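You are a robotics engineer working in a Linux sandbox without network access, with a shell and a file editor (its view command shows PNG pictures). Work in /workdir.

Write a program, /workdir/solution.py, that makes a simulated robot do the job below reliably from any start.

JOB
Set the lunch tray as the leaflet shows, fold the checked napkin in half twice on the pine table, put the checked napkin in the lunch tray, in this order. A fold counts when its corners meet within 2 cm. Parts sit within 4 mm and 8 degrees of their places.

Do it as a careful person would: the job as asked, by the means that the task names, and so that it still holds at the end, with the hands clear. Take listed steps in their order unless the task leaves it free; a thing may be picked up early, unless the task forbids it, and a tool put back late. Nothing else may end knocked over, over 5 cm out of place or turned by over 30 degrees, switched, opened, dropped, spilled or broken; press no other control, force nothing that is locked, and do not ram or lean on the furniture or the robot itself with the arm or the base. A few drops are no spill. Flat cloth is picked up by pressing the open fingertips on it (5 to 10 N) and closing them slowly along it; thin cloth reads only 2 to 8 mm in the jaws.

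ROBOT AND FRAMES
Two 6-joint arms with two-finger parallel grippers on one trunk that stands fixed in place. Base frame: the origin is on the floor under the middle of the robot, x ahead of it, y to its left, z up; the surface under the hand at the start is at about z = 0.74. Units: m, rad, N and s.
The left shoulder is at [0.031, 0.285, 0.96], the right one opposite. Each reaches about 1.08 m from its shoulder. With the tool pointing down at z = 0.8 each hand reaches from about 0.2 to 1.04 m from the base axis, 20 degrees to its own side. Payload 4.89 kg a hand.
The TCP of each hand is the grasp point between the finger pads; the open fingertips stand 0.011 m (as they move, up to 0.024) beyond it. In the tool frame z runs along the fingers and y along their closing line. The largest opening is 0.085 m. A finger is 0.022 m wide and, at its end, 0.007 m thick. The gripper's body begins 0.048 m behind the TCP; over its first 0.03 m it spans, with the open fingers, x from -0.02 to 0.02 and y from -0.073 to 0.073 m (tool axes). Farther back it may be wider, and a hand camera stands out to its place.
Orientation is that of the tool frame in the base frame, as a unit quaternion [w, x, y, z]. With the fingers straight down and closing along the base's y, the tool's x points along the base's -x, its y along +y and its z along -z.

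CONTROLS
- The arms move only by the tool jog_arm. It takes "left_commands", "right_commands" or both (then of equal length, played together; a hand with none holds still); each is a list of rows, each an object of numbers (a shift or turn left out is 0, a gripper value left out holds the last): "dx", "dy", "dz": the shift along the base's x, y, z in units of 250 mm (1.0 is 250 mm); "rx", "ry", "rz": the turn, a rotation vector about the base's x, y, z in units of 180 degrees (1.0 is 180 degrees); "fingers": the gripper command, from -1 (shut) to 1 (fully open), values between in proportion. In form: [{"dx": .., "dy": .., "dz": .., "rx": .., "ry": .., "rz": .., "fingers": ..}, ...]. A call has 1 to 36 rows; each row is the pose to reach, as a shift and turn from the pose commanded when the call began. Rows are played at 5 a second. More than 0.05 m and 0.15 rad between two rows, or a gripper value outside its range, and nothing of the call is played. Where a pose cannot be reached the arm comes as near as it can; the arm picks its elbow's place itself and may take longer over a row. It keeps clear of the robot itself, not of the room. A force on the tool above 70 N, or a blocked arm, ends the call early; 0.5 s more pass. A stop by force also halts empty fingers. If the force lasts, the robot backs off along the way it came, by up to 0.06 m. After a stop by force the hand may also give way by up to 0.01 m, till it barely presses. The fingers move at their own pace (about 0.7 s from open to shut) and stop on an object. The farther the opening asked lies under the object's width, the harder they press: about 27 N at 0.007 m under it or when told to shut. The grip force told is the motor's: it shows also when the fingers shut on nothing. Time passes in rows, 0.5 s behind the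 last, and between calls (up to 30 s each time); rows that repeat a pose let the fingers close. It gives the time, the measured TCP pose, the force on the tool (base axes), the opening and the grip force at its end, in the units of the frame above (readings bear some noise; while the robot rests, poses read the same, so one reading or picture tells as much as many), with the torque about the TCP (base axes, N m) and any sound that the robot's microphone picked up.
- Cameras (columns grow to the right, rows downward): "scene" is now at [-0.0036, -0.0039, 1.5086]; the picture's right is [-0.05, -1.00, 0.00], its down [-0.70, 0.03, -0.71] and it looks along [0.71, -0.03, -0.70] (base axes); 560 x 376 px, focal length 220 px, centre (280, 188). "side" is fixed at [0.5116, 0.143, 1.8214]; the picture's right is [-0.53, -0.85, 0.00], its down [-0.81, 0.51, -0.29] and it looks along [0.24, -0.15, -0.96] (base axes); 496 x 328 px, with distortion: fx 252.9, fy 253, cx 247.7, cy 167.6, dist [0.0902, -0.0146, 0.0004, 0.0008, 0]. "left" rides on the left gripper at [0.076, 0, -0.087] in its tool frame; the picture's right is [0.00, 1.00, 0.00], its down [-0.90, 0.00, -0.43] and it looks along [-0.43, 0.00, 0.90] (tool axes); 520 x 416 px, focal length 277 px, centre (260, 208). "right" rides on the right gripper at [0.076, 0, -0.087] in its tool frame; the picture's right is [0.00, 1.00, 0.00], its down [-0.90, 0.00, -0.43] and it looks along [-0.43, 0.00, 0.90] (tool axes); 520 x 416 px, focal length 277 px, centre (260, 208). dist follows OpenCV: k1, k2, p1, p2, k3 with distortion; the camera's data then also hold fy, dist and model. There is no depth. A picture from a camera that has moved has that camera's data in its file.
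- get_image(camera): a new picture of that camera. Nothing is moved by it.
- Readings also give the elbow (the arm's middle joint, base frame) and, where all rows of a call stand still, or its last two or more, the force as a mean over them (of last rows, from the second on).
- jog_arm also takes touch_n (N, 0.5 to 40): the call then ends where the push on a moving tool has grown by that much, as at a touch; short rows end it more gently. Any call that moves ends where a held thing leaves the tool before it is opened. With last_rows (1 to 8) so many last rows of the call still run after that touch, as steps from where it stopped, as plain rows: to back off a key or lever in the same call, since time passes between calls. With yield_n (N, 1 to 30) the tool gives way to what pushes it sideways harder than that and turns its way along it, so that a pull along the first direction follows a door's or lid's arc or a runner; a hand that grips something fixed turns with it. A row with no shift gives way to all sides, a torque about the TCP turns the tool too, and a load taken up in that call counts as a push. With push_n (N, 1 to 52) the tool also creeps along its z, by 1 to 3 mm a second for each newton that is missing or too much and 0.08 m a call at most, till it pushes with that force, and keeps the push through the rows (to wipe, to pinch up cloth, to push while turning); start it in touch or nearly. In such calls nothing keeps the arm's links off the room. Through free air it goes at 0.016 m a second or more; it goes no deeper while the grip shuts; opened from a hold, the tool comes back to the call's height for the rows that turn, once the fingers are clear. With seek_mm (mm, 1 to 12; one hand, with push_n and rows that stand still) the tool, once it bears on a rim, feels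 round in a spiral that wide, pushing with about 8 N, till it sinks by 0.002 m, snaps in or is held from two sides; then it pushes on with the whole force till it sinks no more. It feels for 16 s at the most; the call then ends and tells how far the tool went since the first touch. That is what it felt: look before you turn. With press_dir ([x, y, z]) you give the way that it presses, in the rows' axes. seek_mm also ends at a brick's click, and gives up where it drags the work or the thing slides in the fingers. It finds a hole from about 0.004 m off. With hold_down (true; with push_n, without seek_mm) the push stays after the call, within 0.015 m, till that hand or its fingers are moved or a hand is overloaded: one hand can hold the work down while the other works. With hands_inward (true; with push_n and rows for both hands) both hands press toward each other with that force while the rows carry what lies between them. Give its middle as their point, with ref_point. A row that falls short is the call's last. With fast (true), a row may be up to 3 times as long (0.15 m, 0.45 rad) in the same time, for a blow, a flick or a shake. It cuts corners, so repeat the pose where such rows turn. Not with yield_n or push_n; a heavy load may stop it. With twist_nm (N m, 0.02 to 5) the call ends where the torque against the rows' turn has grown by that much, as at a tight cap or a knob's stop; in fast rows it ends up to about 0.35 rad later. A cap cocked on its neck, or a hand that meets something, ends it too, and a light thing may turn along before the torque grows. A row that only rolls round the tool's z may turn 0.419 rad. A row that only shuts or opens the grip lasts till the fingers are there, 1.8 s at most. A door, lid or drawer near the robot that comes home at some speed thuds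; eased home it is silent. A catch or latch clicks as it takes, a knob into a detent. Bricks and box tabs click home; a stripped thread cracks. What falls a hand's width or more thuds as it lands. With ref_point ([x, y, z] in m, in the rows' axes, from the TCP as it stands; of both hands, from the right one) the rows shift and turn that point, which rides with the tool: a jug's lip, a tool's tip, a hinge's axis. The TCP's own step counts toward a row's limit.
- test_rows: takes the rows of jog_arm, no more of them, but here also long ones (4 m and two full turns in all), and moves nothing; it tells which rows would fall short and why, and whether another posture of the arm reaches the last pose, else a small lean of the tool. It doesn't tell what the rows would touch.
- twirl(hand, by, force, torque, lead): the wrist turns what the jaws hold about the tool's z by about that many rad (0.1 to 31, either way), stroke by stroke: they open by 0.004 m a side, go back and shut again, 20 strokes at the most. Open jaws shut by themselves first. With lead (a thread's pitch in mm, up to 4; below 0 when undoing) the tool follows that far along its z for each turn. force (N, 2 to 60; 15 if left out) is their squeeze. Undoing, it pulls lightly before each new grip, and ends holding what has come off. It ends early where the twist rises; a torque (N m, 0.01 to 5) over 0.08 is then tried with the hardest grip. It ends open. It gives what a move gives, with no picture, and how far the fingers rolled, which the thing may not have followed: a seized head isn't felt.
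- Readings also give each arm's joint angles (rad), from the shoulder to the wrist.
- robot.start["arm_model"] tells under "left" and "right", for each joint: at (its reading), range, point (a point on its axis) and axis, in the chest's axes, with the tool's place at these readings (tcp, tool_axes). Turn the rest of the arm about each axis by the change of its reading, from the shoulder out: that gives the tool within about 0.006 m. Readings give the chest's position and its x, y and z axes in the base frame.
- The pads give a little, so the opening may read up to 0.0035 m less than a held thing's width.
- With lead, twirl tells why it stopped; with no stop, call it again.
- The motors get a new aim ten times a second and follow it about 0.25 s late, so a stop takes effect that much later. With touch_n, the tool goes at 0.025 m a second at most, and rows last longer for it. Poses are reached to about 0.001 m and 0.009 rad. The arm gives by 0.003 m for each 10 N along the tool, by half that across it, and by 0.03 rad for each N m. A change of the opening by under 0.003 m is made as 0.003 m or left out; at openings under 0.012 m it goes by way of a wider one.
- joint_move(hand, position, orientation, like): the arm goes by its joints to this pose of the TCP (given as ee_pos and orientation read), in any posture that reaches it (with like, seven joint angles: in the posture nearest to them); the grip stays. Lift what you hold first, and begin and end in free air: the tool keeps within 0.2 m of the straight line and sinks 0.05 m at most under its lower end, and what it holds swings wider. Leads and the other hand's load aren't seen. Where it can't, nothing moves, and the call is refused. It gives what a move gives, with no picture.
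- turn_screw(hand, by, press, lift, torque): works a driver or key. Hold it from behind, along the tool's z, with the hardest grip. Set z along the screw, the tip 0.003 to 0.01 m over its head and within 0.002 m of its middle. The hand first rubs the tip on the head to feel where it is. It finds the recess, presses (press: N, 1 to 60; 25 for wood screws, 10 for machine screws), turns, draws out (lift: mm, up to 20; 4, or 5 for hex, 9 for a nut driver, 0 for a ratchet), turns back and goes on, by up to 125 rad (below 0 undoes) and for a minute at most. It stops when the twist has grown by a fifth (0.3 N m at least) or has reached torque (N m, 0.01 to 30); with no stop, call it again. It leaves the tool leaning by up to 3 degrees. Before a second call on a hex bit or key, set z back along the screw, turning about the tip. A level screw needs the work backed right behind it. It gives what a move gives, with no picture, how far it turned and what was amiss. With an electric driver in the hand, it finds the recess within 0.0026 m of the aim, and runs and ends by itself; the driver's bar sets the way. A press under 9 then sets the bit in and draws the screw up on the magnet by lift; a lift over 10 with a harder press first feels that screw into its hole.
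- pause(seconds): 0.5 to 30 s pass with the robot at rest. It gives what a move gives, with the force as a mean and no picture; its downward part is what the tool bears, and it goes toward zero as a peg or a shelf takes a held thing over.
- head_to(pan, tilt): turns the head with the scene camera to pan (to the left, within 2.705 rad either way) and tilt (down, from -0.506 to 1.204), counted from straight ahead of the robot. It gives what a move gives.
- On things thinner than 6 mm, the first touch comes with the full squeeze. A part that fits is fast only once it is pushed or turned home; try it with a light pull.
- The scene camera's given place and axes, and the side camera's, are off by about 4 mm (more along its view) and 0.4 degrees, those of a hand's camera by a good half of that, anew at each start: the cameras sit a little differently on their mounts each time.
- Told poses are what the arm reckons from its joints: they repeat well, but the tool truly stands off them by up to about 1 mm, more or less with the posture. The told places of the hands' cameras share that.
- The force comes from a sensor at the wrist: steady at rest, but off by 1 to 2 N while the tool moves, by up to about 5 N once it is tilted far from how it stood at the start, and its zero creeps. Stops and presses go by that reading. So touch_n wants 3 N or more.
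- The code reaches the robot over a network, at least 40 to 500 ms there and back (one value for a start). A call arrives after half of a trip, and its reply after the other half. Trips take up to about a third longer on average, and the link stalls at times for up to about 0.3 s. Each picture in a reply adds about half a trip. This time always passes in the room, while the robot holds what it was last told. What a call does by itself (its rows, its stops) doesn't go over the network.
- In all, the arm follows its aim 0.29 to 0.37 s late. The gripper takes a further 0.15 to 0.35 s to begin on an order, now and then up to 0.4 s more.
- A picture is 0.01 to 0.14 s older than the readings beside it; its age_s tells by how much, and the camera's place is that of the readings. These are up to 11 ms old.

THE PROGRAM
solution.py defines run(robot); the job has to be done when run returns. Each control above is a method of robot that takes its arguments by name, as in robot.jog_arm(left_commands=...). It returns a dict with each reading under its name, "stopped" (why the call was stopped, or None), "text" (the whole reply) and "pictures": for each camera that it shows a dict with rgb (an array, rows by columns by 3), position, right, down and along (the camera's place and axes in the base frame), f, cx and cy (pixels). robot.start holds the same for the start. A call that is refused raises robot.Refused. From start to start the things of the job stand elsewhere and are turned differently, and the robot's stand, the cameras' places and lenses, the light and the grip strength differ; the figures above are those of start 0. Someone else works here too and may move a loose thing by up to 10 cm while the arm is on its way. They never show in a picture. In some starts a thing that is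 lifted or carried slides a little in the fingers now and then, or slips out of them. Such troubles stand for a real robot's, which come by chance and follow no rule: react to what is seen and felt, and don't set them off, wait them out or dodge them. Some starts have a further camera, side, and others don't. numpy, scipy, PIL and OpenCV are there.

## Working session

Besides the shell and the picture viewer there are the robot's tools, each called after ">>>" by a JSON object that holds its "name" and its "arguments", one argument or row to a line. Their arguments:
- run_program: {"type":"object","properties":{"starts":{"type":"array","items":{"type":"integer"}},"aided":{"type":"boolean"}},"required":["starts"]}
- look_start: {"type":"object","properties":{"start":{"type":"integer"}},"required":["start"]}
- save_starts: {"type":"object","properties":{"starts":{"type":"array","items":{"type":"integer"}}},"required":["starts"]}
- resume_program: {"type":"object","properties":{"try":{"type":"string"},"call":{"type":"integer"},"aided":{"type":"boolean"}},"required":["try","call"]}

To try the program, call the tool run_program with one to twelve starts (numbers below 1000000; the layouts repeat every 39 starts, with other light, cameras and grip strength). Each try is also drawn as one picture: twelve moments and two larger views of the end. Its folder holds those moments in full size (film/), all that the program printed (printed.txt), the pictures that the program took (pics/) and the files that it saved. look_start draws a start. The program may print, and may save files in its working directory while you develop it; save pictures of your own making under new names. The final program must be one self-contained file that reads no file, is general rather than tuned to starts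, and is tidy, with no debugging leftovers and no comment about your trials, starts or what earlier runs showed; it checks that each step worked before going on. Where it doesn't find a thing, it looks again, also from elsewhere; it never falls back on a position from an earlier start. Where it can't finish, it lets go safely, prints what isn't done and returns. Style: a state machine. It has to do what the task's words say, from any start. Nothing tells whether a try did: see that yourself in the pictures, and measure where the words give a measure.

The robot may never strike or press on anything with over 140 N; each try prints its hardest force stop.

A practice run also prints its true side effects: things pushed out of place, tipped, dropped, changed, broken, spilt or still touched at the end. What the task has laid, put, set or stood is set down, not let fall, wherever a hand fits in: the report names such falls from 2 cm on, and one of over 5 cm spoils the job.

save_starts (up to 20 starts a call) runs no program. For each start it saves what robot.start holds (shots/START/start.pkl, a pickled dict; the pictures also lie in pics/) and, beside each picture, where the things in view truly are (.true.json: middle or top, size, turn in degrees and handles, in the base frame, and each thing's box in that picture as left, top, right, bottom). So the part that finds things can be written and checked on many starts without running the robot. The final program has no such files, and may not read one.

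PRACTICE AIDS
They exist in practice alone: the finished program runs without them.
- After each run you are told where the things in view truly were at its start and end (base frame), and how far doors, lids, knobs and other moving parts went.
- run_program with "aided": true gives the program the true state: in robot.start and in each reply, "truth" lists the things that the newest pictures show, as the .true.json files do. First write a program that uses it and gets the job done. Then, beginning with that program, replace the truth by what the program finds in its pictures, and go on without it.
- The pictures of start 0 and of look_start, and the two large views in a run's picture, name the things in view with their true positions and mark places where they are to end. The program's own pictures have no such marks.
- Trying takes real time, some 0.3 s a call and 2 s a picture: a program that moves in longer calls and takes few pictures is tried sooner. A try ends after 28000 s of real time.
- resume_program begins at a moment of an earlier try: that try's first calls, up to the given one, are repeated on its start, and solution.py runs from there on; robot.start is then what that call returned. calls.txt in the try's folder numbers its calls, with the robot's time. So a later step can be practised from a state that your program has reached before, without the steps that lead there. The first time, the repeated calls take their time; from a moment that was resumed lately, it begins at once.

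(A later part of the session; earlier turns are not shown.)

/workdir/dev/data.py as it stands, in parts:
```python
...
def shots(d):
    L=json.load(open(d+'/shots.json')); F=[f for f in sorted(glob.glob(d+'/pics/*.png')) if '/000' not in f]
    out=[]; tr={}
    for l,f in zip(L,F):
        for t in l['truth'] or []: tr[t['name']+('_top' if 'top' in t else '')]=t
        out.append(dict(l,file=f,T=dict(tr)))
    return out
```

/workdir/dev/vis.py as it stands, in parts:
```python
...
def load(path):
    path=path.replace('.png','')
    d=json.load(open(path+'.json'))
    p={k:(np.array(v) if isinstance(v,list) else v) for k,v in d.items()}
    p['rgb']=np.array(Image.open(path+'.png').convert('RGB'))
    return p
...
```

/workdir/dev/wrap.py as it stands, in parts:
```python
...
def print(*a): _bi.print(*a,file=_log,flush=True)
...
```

View /workdir/tmp/m.png

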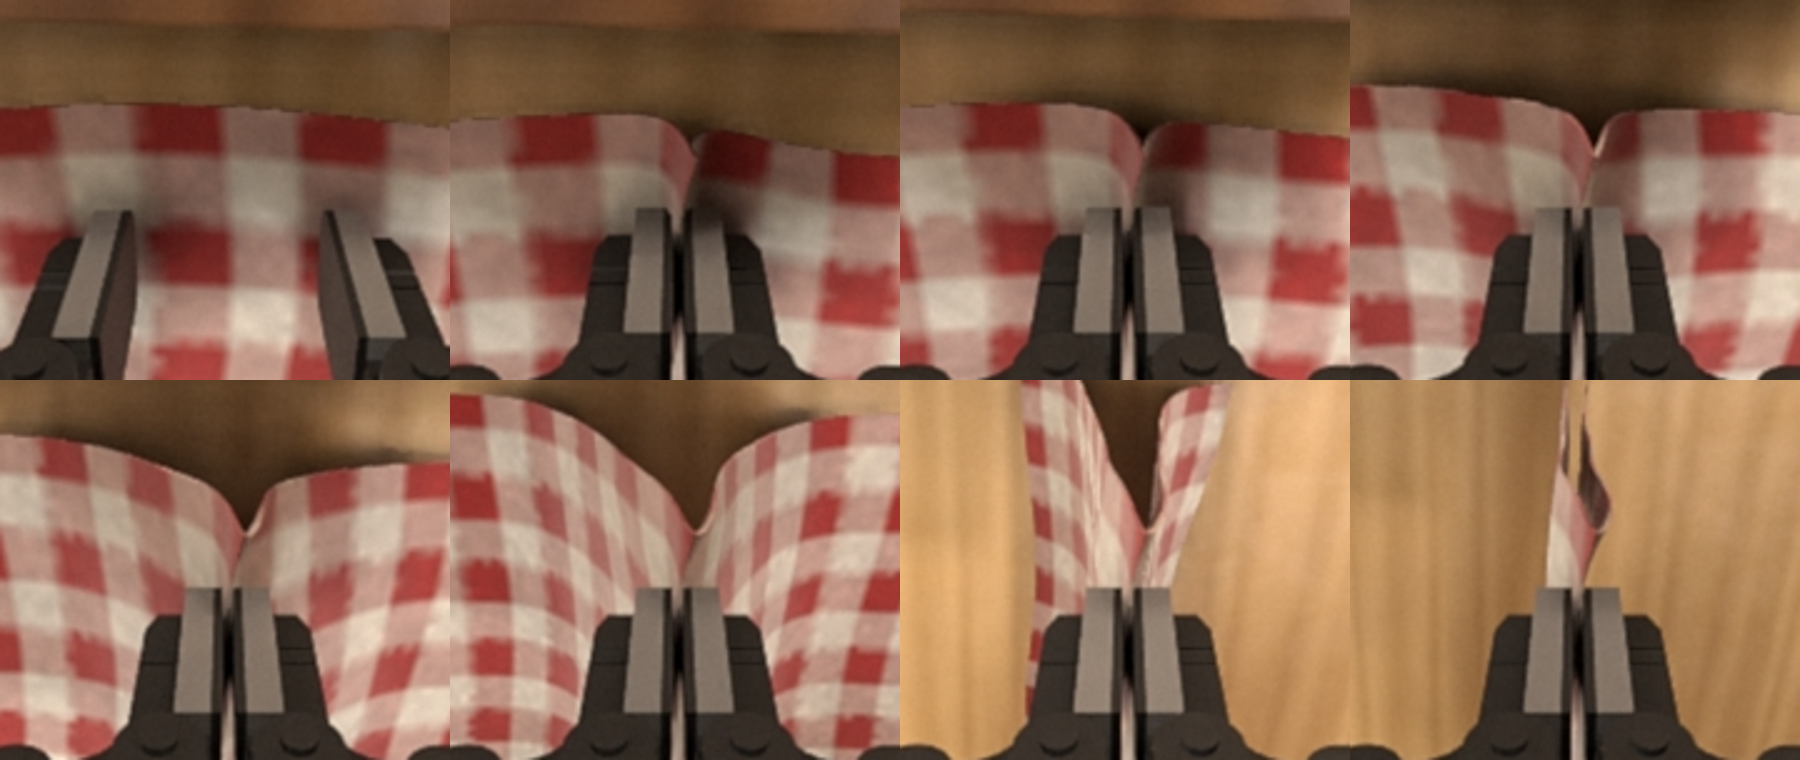

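```bash
cd /workdir && python3 - <<'EOF'
import glob
from PIL import Image
A=sorted(glob.glob('runs/055_start3011/pics/1*right.png'))[:4]; B=sorted(glob.glob('runs/056_start3011/pics/1*right.png'))
F=[A[0],B[1],A[1],B[-1]]
W=Image.new('RGB',(1440,1200))
for k,r in enumerate(F): W.paste(Image.open(r).convert('RGB').crop((200,170,320,270)).resize((720,600),Image.BICUBIC),(k%2*720,k//2*600))
W.save('tmp/m.png')
EOF
```

```text
(no output)
```

View /workdir/tmp/m.png

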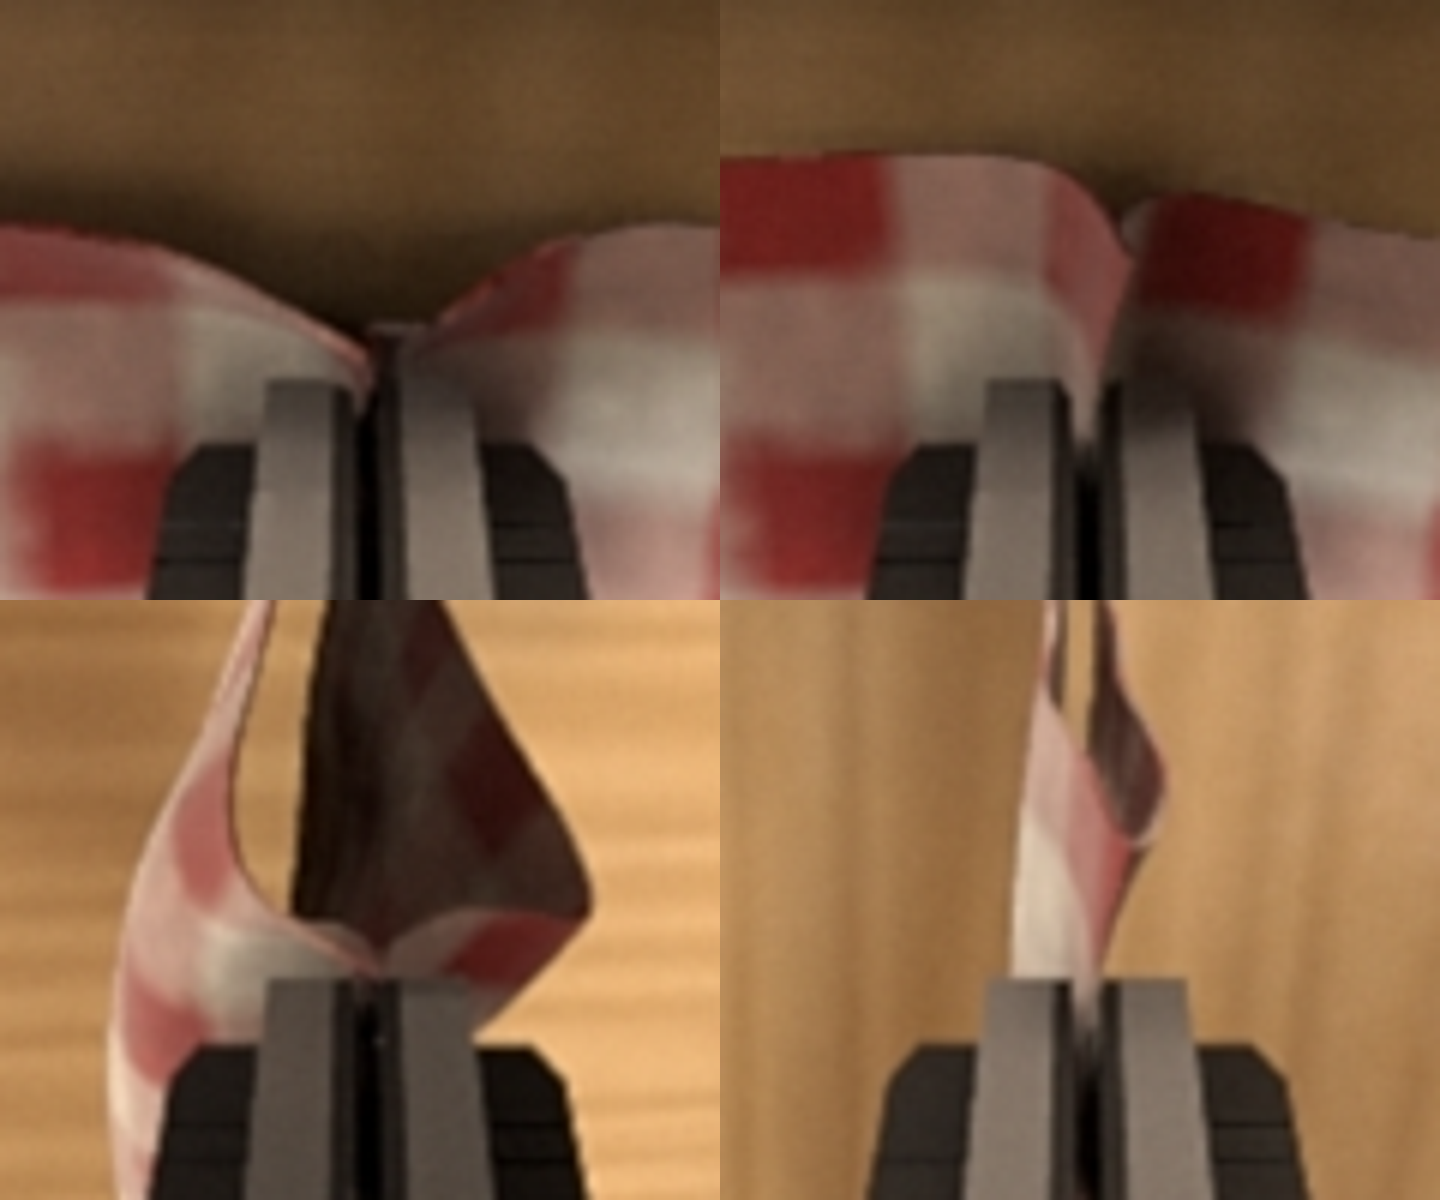

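```bash
cd /workdir && cat > dev/t_pin.py <<'EOF'
import re,glob,sys,numpy as np
def naps(l): return np.array([list(map(int,t.split())) for t in re.findall(r'\(([-\d ]+)\)',l)])
for d in sorted(sum((glob.glob('runs/%s_*'%r) for r in sys.argv[1:]),[])):
    try: L=open(d+'/log.txt').read().split('\n')
    except: continue
    k=[i for i,l in enumerate(L) if l.startswith('STATE FIRST')]
    if not k: continue
    k=k[-1]
    try:
        p=next(i for i in range(k,len(L)) if 'push_n' in L[i]); n=int(re.search(r'#(\d+)',L[p])[1])
    except StopIteration: continue
    T={int(l.split()[0]):float(l.split()[1]) for l in open(d+'/calls.txt') if l[0].isdigit()}
    C0=naps([l for l in L[:p] if l.startswith('RESULT') or ' nap ' in l][-1])
    N=[naps(l) for l in L[p:p+6] if ' nap ' in l]
    res=naps(next(l for l in L[p:] if l.startswith('RESULT')))
    P=[np.array(eval(x))*1000 for x in re.findall(r'[lr]\d+ (\[[^]]*\])',L[p])]
    import json
    e=[t for s in json.load(open(d+'/shots.json')) for t in s['truth'] or [] if t['name']=='pine table'][0]['top'][0]*1000-360
    o=[]
    for q,(a,b) in zip(P,((0,3),(1,2))):
        m=(C0[a]+C0[b])[:2]/2+[e,0]; u=(C0[b]-C0[a])[:2]/np.linalg.norm((C0[b]-C0[a])[:2]); v=np.array([-u[1],u[0]])*(1 if a else -1)
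        o+=[(q[:2]-m)@u,(q[:2]-m)@v]
    print(d[5:].replace('start',''),'dur %.1f'%(T[n]-T[n-1]) if n in T else '','L x%.1f in%.1f R x%.1f in%.1f'%tuple(o),'hang z',N[1][:,2] if len(N)>1 else '','res',(res[0]-res[3])[:2],(res[1]-res[2])[:2],re.findall(r'g0\.0*(\d+)',L[p]))
EOF
python3 dev/t_pin.py 034 035 041 042 043 050 054
```

```text
034_2000 dur 4.8 L x-1.9 in17.1 R x-3.4 in20.6 hang z [40 39 40 42] res [10  4] [10  2] ['20', '20']
034_2001 dur 9.1 L x-1.9 in17.5 R x-2.3 in21.7 hang z [41 41 36 42] res [10  4] [10  2] ['41', '44']
034_2002 dur 8.9 L x-1.7 in14.8 R x-3.2 in22.6 hang z [40 42 36 41] res [10  6] [9 1] ['19', '24']
034_2003 dur 6.4 L x1.1 in18.0 R x-0.4 in20.1 hang z [41 38 40 43] res [11  6] [9 4] ['19', '19']
035_2005 dur 10.0 L x-0.4 in19.1 R x-1.2 in19.3 hang z [40 42 38 39] res [11  4] [10  4] ['23', '35']
035_2006 dur 9.7 L x-0.5 in15.5 R x-1.2 in22.5 hang z [39 39 39 41] res [10  6] [9 1] ['20', '17']
035_2007 dur 3.7 L x2.0 in18.8 R x-0.3 in19.9 hang z [41 38 40 42] res [10  7] [8 4] ['20', '20']
035_2008 dur 4.1 L x-1.1 in16.9 R x-3.1 in20.8 hang z [39 37 38 41] res [9 5] [9 2] ['20', '20']
035_2009 dur 8.7 L x-2.0 in18.1 R x-2.4 in18.8 hang z [45 46 38 45] res [12  2] [10  3] ['21', '21']
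035_2010 dur 5.2 L x1.5 in19.4 R x1.1 in18.4 hang z [40 38 37 42] res [9 8] [7 4] ['21', '21']
035_2011 dur 8.4 L x-2.8 in19.4 R x-2.7 in17.6 hang z [40 45 39 42] res [8 4] [8 2] ['23', '43']
035_2012 dur 19.1 L x-1.6 in16.0 R x-2.1 in22.1 hang z [40 39 39 42] res [9 8] [8 2] ['20', '17']
035_2013 dur 10.9 L x-1.4 in17.5 R x-3.3 in21.3 hang z [43 38 39 45] res [9 3] [8 2] ['21', '51']
035_2014 dur 10.0 L x0.1 in17.6 R x-1.4 in20.0 hang z [39 38 40 41] res [10  7] [9 4] ['20', '15']
035_2015 dur 14.7 L x-0.3 in16.2 R x-2.9 in22.3 hang z [39 38 38 41] res [9 6] [8 1] ['20', '17']
041_0 dur 8.6 L x0.1 in17.9 R x-3.3 in20.4 hang z [41 40 39 40] res [12  2] [11  6] ['20', '39']
041_1 dur 9.3 L x-0.1 in17.7 R x-2.9 in19.8 hang z [43 36 38 44] res [10  5] [7 3] ['22', '25']
041_12 dur 10.2 L x-0.1 in18.5 R x-2.7 in19.4 hang z [41 41 37 41] res [11  5] [10  4] ['19', '19']
041_16 dur 10.7 L x-0.3 in18.5 R x-2.0 in19.2 hang z [43 41 37 41] res [11  2] [11  4] ['20', '16']
041_17 dur 8.3 L x0.0 in17.1 R x-0.9 in20.7 hang z [40 37 38 41] res [11  7] [9 3] ['19', '29']
041_26 dur 8.9 L x-0.0 in16.4 R x-2.3 in21.3 hang z [39 37 39 41] res [12  7] [9 3] ['24', '29']
042_26 dur 7.5 L x0.2 in16.0 R x-6.8 in22.1 hang z [40 55 46 42] res [8 5] [ 5 -6] ['19', '16']
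042_30 dur 14.1 L x1.4 in17.8 R x-5.2 in19.9 hang z [40 35 35 42] res [11  6] [10  2] ['20', '59']
042_8 dur 9.6 L x1.1 in17.0 R x-4.9 in20.1 hang z [40 39 36 41] res [8 8] [7 2] ['19', '30']
042_9 dur 5.0 L x-0.4 in18.6 R x-6.8 in18.6 hang z [42 53 43 41] res [5 3] [ 6 -8] ['20', '15']
043_2016 dur 10.9 L x0.6 in16.2 R x-0.6 in22.3 hang z [39 43 36 39] res [12  6] [8 1] ['20', '16']
043_2017 dur 10.1 L x0.1 in16.8 R x-1.8 in21.1 hang z [40 43 35 41] res [12  6] [8 4] ['20', '16']
043_2018 dur 8.3 L x-0.3 in15.6 R x-2.1 in21.9 hang z [40 42 36 41] res [9 6] [8 2] ['27', '21']
043_2019 dur 8.9 L x0.4 in16.8 R x-1.1 in22.2 hang z [40 39 39 42] res [12  7] [9 2] ['20', '20']
043_2021 dur 6.6 L x-0.7 in18.1 R x-3.6 in20.4 hang z [40 37 39 42] res [10  4] [9 4] ['19', '19']
043_2022 dur 9.7 L x2.1 in17.5 R x-1.5 in20.4 hang z [39 39 41 41] res [11  4] [10  8] ['20', '16']
043_2023 dur 10.2 L x0.5 in17.0 R x-1.1 in20.7 hang z [39 39 40 41] res [9 6] [8 3] ['19', '15']
043_2024 dur 4.3 L x2.3 in14.5 R x0.4 in21.9 hang z [40 35 36 42] res [10  7] [7 2] ['19', '19']
043_2025 dur 9.3 L x1.7 in17.7 R x-1.5 in19.4 hang z [40 36 37 42] res [10  5] [9 3] ['20', '40']
043_2026 dur 9.6 L x-1.9 in16.5 R x-2.5 in21.8 hang z [38 37 38 41] res [11  8] [9 4] ['23', '21']
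043_2027 dur 10.1 L x-0.4 in17.2 R x-1.9 in20.0 hang z [43 37 39 43] res [11  3] [9 6] ['21', '35']
050_2028 dur 14.2 L x-0.5 in16.3 R x-2.9 in22.1 hang z [38 43 38 37] res [9 3] [9 2] ['43', '19']
050_2029 dur 9.7 L x-3.3 in15.6 R x-5.6 in22.4 hang z [38 37 37 40] res [12  5] [9 2] ['20', '20']
050_2030 dur 5.2 L x-1.3 in17.7 R x-3.3 in20.8 hang z [42 40 41 41] res [14  2] [11  7] ['16', '16']
050_2031 dur 5.4 L x1.7 in15.2 R x0.1 in21.6 hang z [40 38 39 42] res [11  5] [9 4] ['19', '19']
054_3011 dur 4.0 L x0.9 in15.2 R x-0.5 in22.3 hang z [40 42 37 40] res [11  7] [9 4] ['19', '19']
```

```bash
cd /workdir && ls && wc -l src/*.py && diff -r src tmp/src_053 && echo same; ls runs | tail -8
```

```text
dev
mk.sh
pics
runs
shots
solution.py
src
start0
tmp
tools_truth.py
   96 src/a_head.py
  463 src/b_see.py
  195 src/c_move.py
  402 src/d_job.py
  228 src/e_cloth.py
   10 src/f_run.py
 1394 total
same
053_start3014
053_start3015
053_start3016
053_start3017
053_start3018
054_start3011
055_start3011
056_start3011
```

```bash
cd /workdir && cat src/e_cloth.py
```

```text
    # ---- folding the napkin

    def sight_napkin(self, near, height):
        """Look until the whole napkin shows in the middle of the picture; gives the last view."""
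        self.travel(LEFT_PARKED, FULL_GAP, "left")
        elsewhere = [self.tray.point(offset) for offset in ((-0.1, 0.35), (0.1, 0.5), (-0.1, 0.6), (-0.1, 0))]
        for _ in range(8):
            view = self.look_from(sighting(near, height))
            outline = napkin_outline(view, self.edge)
            if outline is None and not elsewhere:
                break
            if outline is None:
                near, height = elsewhere.pop(0), 0.54
                continue
            self.sheet = Sheet(outline)
            if np.linalg.norm(self.sheet.centre - at_height(near, 0)) < 0.05:
                return view
            near = self.sheet.centre
        raise Unfinished("the napkin was not found")

    def glide(self, keys, half=GRIP_HALF, step=0.016, alike=False):
        """Move both hands, at a fixed spacing, through keys of (x, y, direction, height, lean)."""
        way = [np.array(keys[0])]
        for key in map(np.array, keys[1:]):
            count = int(np.linalg.norm((key - way[-1]) * [1, 1, 0.17, 1, 0.14]) / step) + 2
            way += list(np.linspace(way[-1], key, count)[1:])
        pairs = [pair(key, key[2], half, *key[3:], alike) for key in way]
        while pairs and not self.arms.together(pairs):
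            misses = [max(np.linalg.norm((poses[hand] - self.arms.aim[hand])[:3]) for hand in HANDS) for poses in pairs]
            if self.arms.reading["stopped"] or min(misses) > 0.04:
                raise Unfinished("the hands were held up at the napkin")
            pairs = pairs[np.argmin(misses) + 2:]       # cut the corner that the arms do not reach

    def bring_hands(self, poses, gap):
        """Take both hands to these poses; False if the napkin has been moved meanwhile."""
        self.travel(poses["right"], gap)
        return self.sheet.still_there(self.look()) and self.travel(poses["left"], gap, "left")

    def holds_cloth(self, bunched=True):
        """Whether both hands hold cloth; unless it may be `bunched`, it has to lie flat in the jaws."""
        return all(0.0007 < self.arms.gap(hand) < (0.015 if bunched else 0.007) for hand in HANDS)

    def let_go(self, gap, comb=0.0):
        """Open both hands and lift them off the cloth; with `comb` they stroke its held end flat."""
        self.arms.fingers(HANDS, gap)
        self.arms.nudge(HANDS, comb * X + 0.03 * Z, step=0.008)
        self.arms.nudge(HANDS, 0.1 * Z - 1.2 * comb * X)

    def find_napkin(self):
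        """See how the napkin lies, and so whether the last fold is good and what comes next."""
        if self.sheet is None:
            self.expected = self.tray.point((-0.03, 0.37))
        self.sight_napkin(self.expected, (0.54, 0.46, 0.38)[self.folds or 0])
        sheet, self.expected, self.folds = self.sheet, self.sheet.centre, self.sheet.folds()
        if self.folds is None:
            raise Unfinished("the napkin lies neither flat nor neatly folded")
        if self.folds == 0:
            upright = pair(sheet.centre, sheet.yaw, PINCH_HALF, 0.05, alike=True)
            return State.DRAW_NAPKIN if any(pose[4:].any() for pose in upright.values()) else State.FIRST_FOLD
        overhang = self.edge + NAPKIN_SIDE / self.folds - sheet.corners[2:, 0].max()
        ready = (0.0, 0.017)[self.folds - 1] < overhang < 0.027 and abs(sheet.yaw) < 0.1
        if self.folds == 1:
            return State.SECOND_FOLD if ready else State.DRAW_NAPKIN
        return State.CARRY_NAPKIN if ready and self.napkin_turned else State.TURN_NAPKIN

    def slide(self, paths):
        """Press the open fingertips on the cloth, take it along these paths and lift off."""
        pressing = {"push_n": 3.5, "press_dir": [0, 0, -1]}
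        self.arms.move({hand: path[:1] for hand, path in paths.items()})
        self.arms.play({hand: path[:1] * 8 for hand, path in paths.items()}, **pressing)
        self.arms.play({hand: [np.r_[pose[:2], self.arms.aim[hand][2], pose[3:]] for pose in path + path[-1:]]
                        for hand, path in paths.items()}, **pressing)
        self.arms.nudge(paths, 0.1 * Z, step=0.015)
        self.arms.take_bearings()

    def draw_napkin(self):
        """Slide the napkin by its near end: when flat to where both hands reach, else over the table's edge."""
        sheet = self.sheet
        half = sheet.width / 2 - 0.03
        hem = sheet.near + 0.035 * heading(sheet.yaw)
        start = pair(hem, sheet.yaw, half, 0.006, alike=half > 0.1)
        if not self.bring_hands({hand: shifted(pose, 0.09 * Z) for hand, pose in start.items()}, 0.02):
            return State.FIND_NAPKIN
        goal = at_height((self.edge + 0.035 + (-OVERHANG if self.folds else 0.02),
                          self.tray.point(TRAY_HALF)[1] + sheet.width / 2 + (0.05 if self.folds else 0.03)), 0)
        paths = {hand: [] for hand in HANDS}
        for share in np.linspace(0, 1, 13):
            yaw = sheet.yaw * (1 - share)
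            for hand, pose in start.items():
                tip = hem + share * (goal - hem) + SIDE[hand] * half * heading(yaw + np.pi / 2) + 0.006 * Z
                paths[hand].append(pose_with(FINGERTIP, tip, pose[3] + yaw - sheet.yaw, *pose[4:]))
        self.slide(paths)
        self.expected = goal + (sheet.length / 2 - 0.035) * X
        return State.FIND_NAPKIN

    def first_fold(self):
        """Pinch both ends of the napkin's midline, lift till the halves hang together, and lay them down.

        The strip is laid beside the tray, with one end just over the table's edge.
        """
        centre, yaw = self.sheet.centre, self.sheet.yaw + MIDLINE_SKEW
        down = pair(centre, yaw, PINCH_HALF, 0.006, alike=True)
        if not self.bring_hands({hand: shifted(pose, 0.095 * Z) for hand, pose in down.items()}, 0.035):
            return State.FIND_NAPKIN
        self.arms.together([down])
        gaps = [0.035] * 4 + list(np.linspace(0.03, 0, 7)) + [0]
        self.arms.play({hand: [down[hand]] * len(gaps) for hand in HANDS}, gaps, push_n=7, press_dir=[0, 0, -1])
        if not self.holds_cloth():
            self.let_go(0.035)
            self.arms.take_bearings()
            return State.FIND_NAPKIN
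        x = self.edge + NAPKIN_SIDE / 2
        for y in self.tray.point(TRAY_HALF)[1] + np.arange(0.04, 0.2, 0.01):
            if abs(pair((x + 0.005, y), -np.pi / 2, PINCH_HALF, 0.01, -0.25, True)["left"][4]) < 0.2:
                break
        laying = [(x + inward, y + aside, -np.pi / 2, height, lean) for inward, aside, height, lean in (
            (0.005, 0.21, 0.19, 0), (0.005, 0.21, 0.155, 0), (0.005, 0.15, 0.132, 0), (0.005, 0.09, 0.077, -0.1),
            (0.005, 0.01, 0.007, -0.25), (-OVERHANG, 0, 0.007, -0.25))]
        self.glide([(*centre[:2], yaw, 0.002, 0), (*centre[:2], yaw, 0.19, 0), laying[0]], PINCH_HALF, alike=True)
        self.arms.take_bearings()
        self.glide(laying, PINCH_HALF, alike=True)
        self.let_go(0.025)
        self.expected, self.folds = at_height((x, y + 0.08), 0), 1
        return State.FIND_NAPKIN

    def take_at_edge(self, y, sweep):
        """Grip what overhangs the table's edge by its faces; gives the key at which it is held, or None.

        The lower fingers lift the overhang.  With `sweep` the upper ones draw more cloth into the jaws.
        """
        opening = 0.06
        held = np.array([self.edge + 0.002, y, 0, 0.001, LEAN])
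        lifted = held + opening / 2 * np.array([np.cos(LEAN), 0, 0, np.sin(LEAN), 0])
        ready = lifted - [0.002, 0, 0, 0.026, 0]
        over = (ready[0] - 0.02, y, 0, 0.12, 0.3)
        if not self.bring_hands(pair(over, 0, GRIP_HALF + 0.02, *over[3:]), opening):
            return None
        way_in = [over, (ready[0] - 0.042, y, 0, 0.05, LEAN), ready - [0.042, 0, 0, 0, 0], ready]
        self.glide(way_in, step=0.02)
        start = ready if sweep else lifted
        if not sweep:
            self.glide([ready, start], step=0.005)
        shares = np.minimum(np.arange(1, 12) / 8, 1)
        pairs = [pair(key, 0, GRIP_HALF, *key[3:]) for key in start + shares[:, None] * (held - start)]
        paths, gaps = {hand: [poses[hand] for poses in pairs] for hand in HANDS}, list(opening * (1 - shares))
        self.arms.play(paths, gaps)
        if self.holds_cloth(bunched=sweep):
            return held
        self.arms.play({hand: path[::-1] for hand, path in paths.items()}, gaps[::-1])
        self.glide([start, *way_in[::-1]], step=0.01)
        return None

    def strip_end(self):
        """Where the far end of the held strip lies."""
        for hand in ("right", "left"):
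            outline = napkin_outline(self.look(hand), self.edge)
            if outline is not None:
                return far_end(outline)
        raise Unfinished("the far end of the napkin does not show")

    def second_fold(self):
        """Take the strip's near end, draw the strip back and lay that end on the far one."""
        held = self.take_at_edge(self.sheet.near[1], sweep=True)
        if held is None:
            return State.FIND_NAPKIN
        slack = held + [0.065, 0, 0, 0.09, -0.3]
        self.glide([held, slack])
        in_jaws = NAPKIN_SIDE - (self.strip_end()[0] + 0.006 - held[0])
        top = np.array([self.edge - 0.015, held[1], 0, 0.167, 0.1])
        self.glide([slack, top])
        end = self.strip_end()
        x, aside = end[0] - in_jaws - 0.002, end[1] + 0.002 - held[1]
        self.glide([top, (x - 0.09, held[1] + 0.4 * aside, 0, 0.122, 0),
                    (x - 0.03, held[1] + 0.8 * aside, 0, 0.057, -0.18), (x, held[1] + aside, 0, 0.011, -0.25)],
                   step=0.012)
        self.let_go(0.02, comb=0.025)
        self.expected, self.folds = end - 0.08 * X, 2
        return State.FIND_NAPKIN

    def turn_napkin(self):
        """Slide the folded napkin round on the table till its open end overhangs the edge.

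        Its four corners can then be carried in one grip, and so stay together.
        """
        sheet, half = self.sheet, NAPKIN_SIDE / 4
        self.update_tray()
        y = self.tray.point(TRAY_HALF)[1] + 0.14

        def pressing(point, yaw):
            return np.array([*point[:2], TABLE + 0.019, 0.75 * np.pi + yaw, 0, 0])

        if self.napkin_turned:
            path = [pressing(sheet.corners[2] - turn(Z, sheet.yaw) @ [half, -half, 0], sheet.yaw)]
        else:
            start = pressing(sheet.corners[3] - turn(Z, sheet.yaw) @ [half, half, 0], sheet.yaw + np.pi)
            clear = pressing((self.edge + 0.125, y), sheet.yaw + np.pi)
            path = [*np.linspace(start, clear, 5), *np.linspace(clear, pressing(clear, 0), 25)[1:]]
        goal = pressing((self.edge + half - 0.023, y - 0.03), 0)
        path += list(np.linspace(path[-1], goal, 7)[1:])
        self.travel(shifted(path[0], 0.09 * Z), FULL_GAP, "left")
        self.slide({"left": path})
        self.expected, self.napkin_turned = goal[:3], True
        return State.FIND_NAPKIN

    def carry_napkin(self):
        """Take the folded napkin by its open end and lay it in the compartment, spine first."""
        self.update_tray()
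        held = self.take_at_edge(self.sheet.near[1], sweep=False)
        if held is None:
            return State.FIND_NAPKIN
        hang = self.sheet.far[0] - held[0] + TRAY_FLOOR
        laying = [(*self.tray.point(NAPKIN_PLACE + (beyond, 0))[:2], self.tray.yaw, height, 0.5)
                  for beyond, height in ((0.075, 0.19), (0.075, hang - 0.01), (0.05, hang - 0.03), (-0.05, 0.018))]
        self.glide([held, (held[0] + 0.06, held[1], 0, 0.19, 0.3), laying[0]])
        self.glide(laying)
        self.let_go(0.02, comb=-0.018)
        return State.CHECK_NAPKIN

    def check_napkin(self):
        """See that the napkin lies folded in its compartment."""
        place = self.tray.point(NAPKIN_PLACE)
        self.sight_napkin(place, 0.36)
        sheet = self.sheet
        if np.linalg.norm(sheet.centre - place) > 0.04 or max(sheet.length, sheet.width) > 0.195 or sheet.filled < 0.75:
            raise Unfinished("the napkin does not lie folded in the tray")
        self.napkin_placed = True
        return State.CHECK_TRAY
```

```bash
cd /workdir && sh mk.sh && md5sum solution.py tmp/final_053.py && cat src/a_head.py src/c_move.py src/f_run.py
```

```text
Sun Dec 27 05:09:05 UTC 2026
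a26f26c3367c753e26358f96cde3d9ad  solution.py
a26f26c3367c753e26358f96cde3d9ad  tmp/final_053.py
"""Set the lunch tray, fold the checked napkin twice and put it in the tray.

The right hand stands the six parts in their pockets.  Both hands then fold the
napkin and carry it over.  Everything is found with the hands' cameras.  The job
is a state machine (see `Job`) in which each step is checked before the next.
"""
from collections import Counter
from contextlib import suppress
from dataclasses import dataclass
from enum import Enum, auto

import cv2
import numpy as np
from scipy.optimize import least_squares
from scipy.spatial.transform import Rotation

X, Y, Z = np.eye(3)
HANDS = ("left", "right")
SIDE = {"left": 1, "right": -1}

TABLE = 0.74            # height of the pine table
FULL_GAP = 0.085        # largest opening of a gripper
CAMERA_AT = np.array([0.076, 0.0, -0.087])          # hand camera in the tool frame
CAMERA_AXES = np.array([[0.0, -0.9027, -0.4303], [1.0, 0.0, 0.0], [0.0, -0.4303, 0.9027]])

# The tray in its own frame: x away from the robot, origin under its middle.
TRAY_HALF = np.array([0.1385, 0.1297])
TRAY_FLOOR = 0.006
TRAY_WALL = 0.024
TRAY_TOP = 0.0277
TRAY_INNER = (0.0688, -0.0777)                      # inner edges of the two pocket blocks
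NAPKIN_PLACE = np.array([-0.031, 0.022])            # the middle of the large compartment
NAPKIN_SIDE = 0.322


class Unfinished(Exception):
    """The job cannot go on."""


@dataclass(frozen=True)
class Part:
    """A round part and the pocket that the leaflet gives it."""
    name: str
    radius: float
    height: float
    colour: str
    rim: tuple          # height and radius of the circle that shows best from above
    grip: tuple         # height and width at which it is held
    pocket: tuple       # x, y and radius in the tray's frame
    bands: tuple        # its side, from the foot up: each band's upper end, the radius there and its colour


PARTS = (
    Part("olive jar", 0.0205, 0.052, "red", (0.052, 0.0201), (0.041, 0.041), (0.1041, 0.0942, 0.0215),
         ((0.005, 0.0205, None), (0.04, 0.0205, "green"), (0.052, 0.0205, "red"))),
    Part("tiramisu jar", 0.0235, 0.062, "white", (0.062, 0.0232), (0.043, 0.047), (0.1041, 0.0332, 0.0245),
         ((0.015, 0.0235, "walnut"), (0.027, 0.0235, "pale"), (0.039, 0.0235, "walnut"), (0.062, 0.0235, "pale"))),
    Part("small glass", 0.026, 0.075, "clear", (0.075, 0.0248), (0.053, 0.051), (0.1041, -0.0308, 0.027),
         ((0.008, 0.0255, None), (0.045, 0.0255, "clear"), (0.075, 0.0255, None))),
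    Part("lemonade bottle", 0.024, 0.138, "green", (0.138, 0.013), (0.116, 0.029), (0.1041, -0.0928, 0.025),
         ((0.034, 0.024, "green"), (0.078, 0.024, "pale"), (0.112, 0.013, "green"), (0.138, 0.012, None))),
    Part("salt cellar", 0.015, 0.056, "white", (0.048, 0.0141), (0.041, 0.030), (0.005, -0.1038, 0.0161),
         ((0.025, 0.015, "white"), (0.048, 0.0141, "white"), (0.056, 0.006, None))),
    Part("pepper pot", 0.015, 0.056, "black", (0.048, 0.0141), (0.041, 0.030), (-0.075, -0.1038, 0.0161),
         ((0.025, 0.015, "black"), (0.048, 0.0141, "black"), (0.056, 0.006, None))),
)


# ---------------------------------------------------------------- geometry

def turn(axis, angle):
    return Rotation.from_rotvec(axis * angle).as_matrix()


def heading(angle):
    return np.array([np.cos(angle), np.sin(angle), 0.0])


def at_height(point, height):
    """The point straight over or under `point` at this height above the table."""
    return np.array([point[0], point[1], TABLE + height])


def circle(count):
    angles = np.arange(count) * 2 * np.pi / count
    return np.column_stack([np.cos(angles), np.sin(angles), np.zeros(count)])


def robust_solve(matrix, values, scale, weights=1.0):
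    """Least squares that ignores outliers; gives the solution and the residuals."""
    residual = values
    for width in (4, 4, 2, 2, 1, 1, 1):
        root = np.sqrt(weights) / (1 + (residual / (width * scale)) ** 2)
        solution = np.linalg.lstsq(matrix * root[:, None], values * root, rcond=None)[0]
        residual = values - matrix @ solution
    return solution, residual


# ------------------------------------------------------------------ motion
#
# A pose is (x, y, z, yaw, tilt, lean).  With all angles 0 the fingers point down
# and the hand's camera is on the far side.  Tilt swings the fingers towards the
# camera's side, lean swings them along their closing line.  Yaw stays within one
# turn from the arm's plane, as the wrist does, so poses can be mixed in proportion.

FINGERS_DOWN = np.diag([1.0, -1.0, -1.0])
FINGERTIP = np.array([0, 0, 0.024])     # the tips of nearly shut fingers, in the tool frame


def axes_of(pose):
    return Rotation.from_euler("ZYX", pose[..., 3:] * [1, -1, 1]).as_matrix() @ FINGERS_DOWN


def pose_with(offset, point, yaw, tilt=0.0, lean=0.0):
    """The pose that brings the tool-frame point `offset` to `point`."""
    pose = np.r_[point, yaw, tilt, lean]
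    pose[:3] -= axes_of(pose) @ offset
    return pose


def shifted(pose, shift):
    return np.r_[pose[:3] + shift, pose[3:]]


def wrist_of(hand, pose):
    """The wrist's centre as seen from the shoulder, and the heading of the arm's plane."""
    wrist = pose[:3] - 0.242 * axes_of(pose)[:, 2] - [0.06, 0.42 * SIDE[hand], 0.96]
    aside = np.arcsin(min(1.0, 0.134 / np.hypot(wrist[0], wrist[1])))
    return wrist, np.arctan2(wrist[1], wrist[0]) + SIDE[hand] * aside


def within_turn(hand, pose):
    """The same pose with its yaw within one turn from the arm's plane."""
    plane = wrist_of(hand, pose)[1]
    return np.r_[pose[:3], plane + (pose[3] - plane) % (2 * np.pi), pose[4:]]


def spare_reach(hand, pose):
    """How much stretch the arm has left in this pose; below 0 it is out of reach."""
    wrist, plane = wrist_of(hand, pose)
    axes = axes_of(pose)
    link = np.cross(axes[:, 2], heading(plane + np.pi / 2))
    link /= np.linalg.norm(link)
    joint = wrist - 0.1 * link
    roll = np.arctan2(np.cross(link, axes[:, 0]) @ axes[:, 2], -link @ axes[:, 0])
    return min(0.8169 - np.hypot(joint @ heading(plane), joint[2]), (3.05 - abs(roll)) * 0.2)


def lifting_reach(pose):
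    """The right arm's spare reach in this pose and on lifting a part from it."""
    return min(spare_reach("right", shifted(pose, rise * Z)) for rise in (0, 0.07))


def camera_over(point, height, roll=0.3, tilt=0.45):
    """The right hand's pose with its camera here, rolled so far from the arm's plane."""
    pose = pose_with(CAMERA_AT, at_height(point, height), roll, tilt)
    for _ in range(4):
        pose = pose_with(CAMERA_AT, at_height(point, height), wrist_of("right", pose)[1] + roll, tilt)
    return pose


def sighting(target, height):
    """The right hand's pose that shows this point clear of the fingers, from as near overhead as it reaches."""
    towards = heading(np.arctan2(target[1] + 0.42, target[0] - 0.06))
    for back in np.arange(0.04, 0.6, 0.02):
        pose = camera_over(target[:2] - back * towards[:2], height, 0.3, 0.22 + np.arctan(back / height))
        if spare_reach("right", pose) > 0.02:
            break
    return pose


def within_reach(hand, start, goal):
    """A way between two poses, drawn in towards the arm as far as the turn of the hand asks for."""
    home = np.array([0.45, 0.2 * SIDE[hand]])
    for share in np.arange(0, 1, 0.05):
        way = [np.r_[pose[:2] + share * (home - pose[:2]), pose[2:]] for pose in (start, goal)]
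        if all(spare_reach(hand, pose) > 0.008 for pose in np.linspace(*way, 16)):
            return [start, *way, goal] if share else way
    return [start, goal]


def pair(centre, direction, half, height, lean=0.0, alike=False):
    """Both hands' poses, side by side with their fingertips `half` to either side of `centre`.

    The fingers close along `direction` and lean that way; where an arm's reach asks for it they
    also swing away from its shoulder.  The cameras are on the outer sides, or both on the right if `alike`.
    """
    poses = {}
    for hand in HANDS:
        tip = at_height(centre, height) + SIDE[hand] * half * heading(direction + np.pi / 2)
        sense = 1 if alike or hand == "right" else -1
        yaw = direction + np.pi + sense * np.pi / 2
        away = heading(wrist_of(hand, pose_with(FINGERTIP, tip, yaw, 0, sense * lean))[1] - yaw)
        options = [pose_with(FINGERTIP, tip, yaw, swing * away[0], sense * lean + swing * away[1])
                   for swing in np.arange(0, 0.81, 0.02)]
        poses[hand] = next((pose for pose in options if spare_reach(hand, pose) > 0.012), options[0])
    return poses


def clearance(poses, gap, obstacles):
    """The least distance from the hand in these poses, taken as balls, to upright (foot, radius, height) things."""
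    balls = [(0, 0, -0.09, 0.042), (0, 0, -0.14, 0.045), (*CAMERA_AT, 0.025)]
    for side in (1, -1):
        balls += [(0, side * (gap / 2 + 0.004), 0.012, 0.012), (0, side * (gap / 2 + 0.012), -0.02, 0.015),
                  (0, side * (gap / 4 + 0.032), -0.058, 0.02)]
    balls, poses = np.array(balls), np.array(poses)
    centres = poses[:, None, :3] + balls[:, :3] @ axes_of(poses).transpose(0, 2, 1)
    least = 1.0
    for foot, radius, height in obstacles:
        beside = np.maximum(np.linalg.norm(centres[..., :2] - foot[:2], axis=-1) - radius, 0)
        over = np.maximum(centres[..., 2] - foot[2] - height, 0)
        least = min(least, (np.hypot(beside, over) - balls[:, 3]).min())
    return least


class Arms:
    """Plays paths of poses and keeps the latest readings."""

    def __init__(self, robot):
        self.robot = robot
        self.reading = robot.start
        self.aim = {}
        self.take_bearings()

    def take_bearings(self):
        """Count the following moves from where the hands stand; they have to be at rest in free air."""
        self.aim = {hand: self.measured(hand) for hand in HANDS}

    def measured(self, hand):
        w, x, y, z = self.reading[hand + "_orientation"]
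        yaw, pitch, lean = Rotation.from_matrix(
            Rotation.from_quat([x, y, z, w]).as_matrix() @ FINGERS_DOWN).as_euler("ZYX")
        return within_turn(hand, np.r_[self.reading[hand + "_ee_pos"], yaw, -pitch, lean])

    def gap(self, hand):
        return self.reading[hand + "_finger_gap"]

    def play(self, paths, gaps=None, **options):
        """Play one pose a row for each hand; False if that was stopped or fell short."""
        length = len(next(iter(paths.values())))
        gaps = gaps if isinstance(gaps, list) else [gaps] * length
        for first in range(0, length, 36):
            rows = slice(first, first + 36)
            commands = {hand + "_commands": [self.row(hand, pose, gap) for pose, gap in zip(path[rows], gaps[rows])]
                        for hand, path in paths.items()}
            self.reading = self.robot.jog_arm(**commands, **options)
            arrived = not self.reading["stopped"]
            for hand, path in paths.items():
                self.aim[hand] = np.array(path[rows][-1])
                miss = np.abs(self.measured(hand) - self.aim[hand])
                short = miss[:3].max() > 0.009 or miss[3:].max() > 0.05
                if short or self.reading["stopped"] or "push_n" in options:
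                    self.aim[hand] = self.measured(hand)
                arrived = arrived and ("push_n" in options or not short)
            if any(cause in (self.reading["stopped"] or "") for cause in ("passed its limit", "blocked")):
                raise Unfinished("an arm has run into something")
            if not arrived:
                return False
        return True

    def row(self, hand, pose, gap):
        shift = (pose[:3] - self.aim[hand][:3]) / 0.25
        twist = Rotation.from_matrix(axes_of(pose) @ axes_of(self.aim[hand]).T).as_rotvec() / np.pi
        row = dict(zip(("dx", "dy", "dz", "rx", "ry", "rz"), map(float, np.r_[shift, twist])))
        if gap is not None:
            row["fingers"] = float(np.clip(2 * gap / FULL_GAP - 1, -1, 1))
        return row

    def can_reach(self, hand, poses):
        rows = [self.row(hand, pose, None) for pose in poses]
        return "would fall short" not in self.robot.test_rows(**{hand + "_commands": rows})["text"]

    def move(self, ways, gap=None, step=0.04, **options):
        """Go through each hand's list of poses together, at most `step` a row, and come to rest."""
        paths = {hand: [self.aim[hand]] for hand in ways}
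        for goals in zip(*ways.values()):
            legs = {hand: (paths[hand][-1], goal) for hand, goal in zip(ways, goals)}
            count = max(max(np.linalg.norm((end - start)[:3]) / step, np.abs(end - start)[3:].sum() / 0.14)
                        for start, end in legs.values())
            for hand, (start, end) in legs.items():
                paths[hand] += list(np.linspace(start, end, int(count + 0.999) + 1)[1:])
        return self.play({hand: path[1:] + path[-1:] for hand, path in paths.items()}, gap, **options)

    def nudge(self, hands, shift, gap=None, step=0.04, **options):
        return self.move({hand: [shifted(self.aim[hand], shift)] for hand in hands}, gap, step, **options)

    def fingers(self, hands, gap, rows=3):
        return self.play({hand: [self.aim[hand]] * rows for hand in hands}, gap)

    def together(self, pairs, gap=None, step=0.04, **options):
        return self.move({hand: [poses[hand] for poses in pairs] for hand in HANDS}, gap, step, **options)


def run(robot):
    job = Job(robot)
    try:
        job.run()
    except (Unfinished, robot.Refused) as trouble:
        print(f"Stopped: {trouble}.  Not done: {'; '.join(job.undone())}.")
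        with suppress(Unfinished, robot.Refused):
            job.give_up()
```

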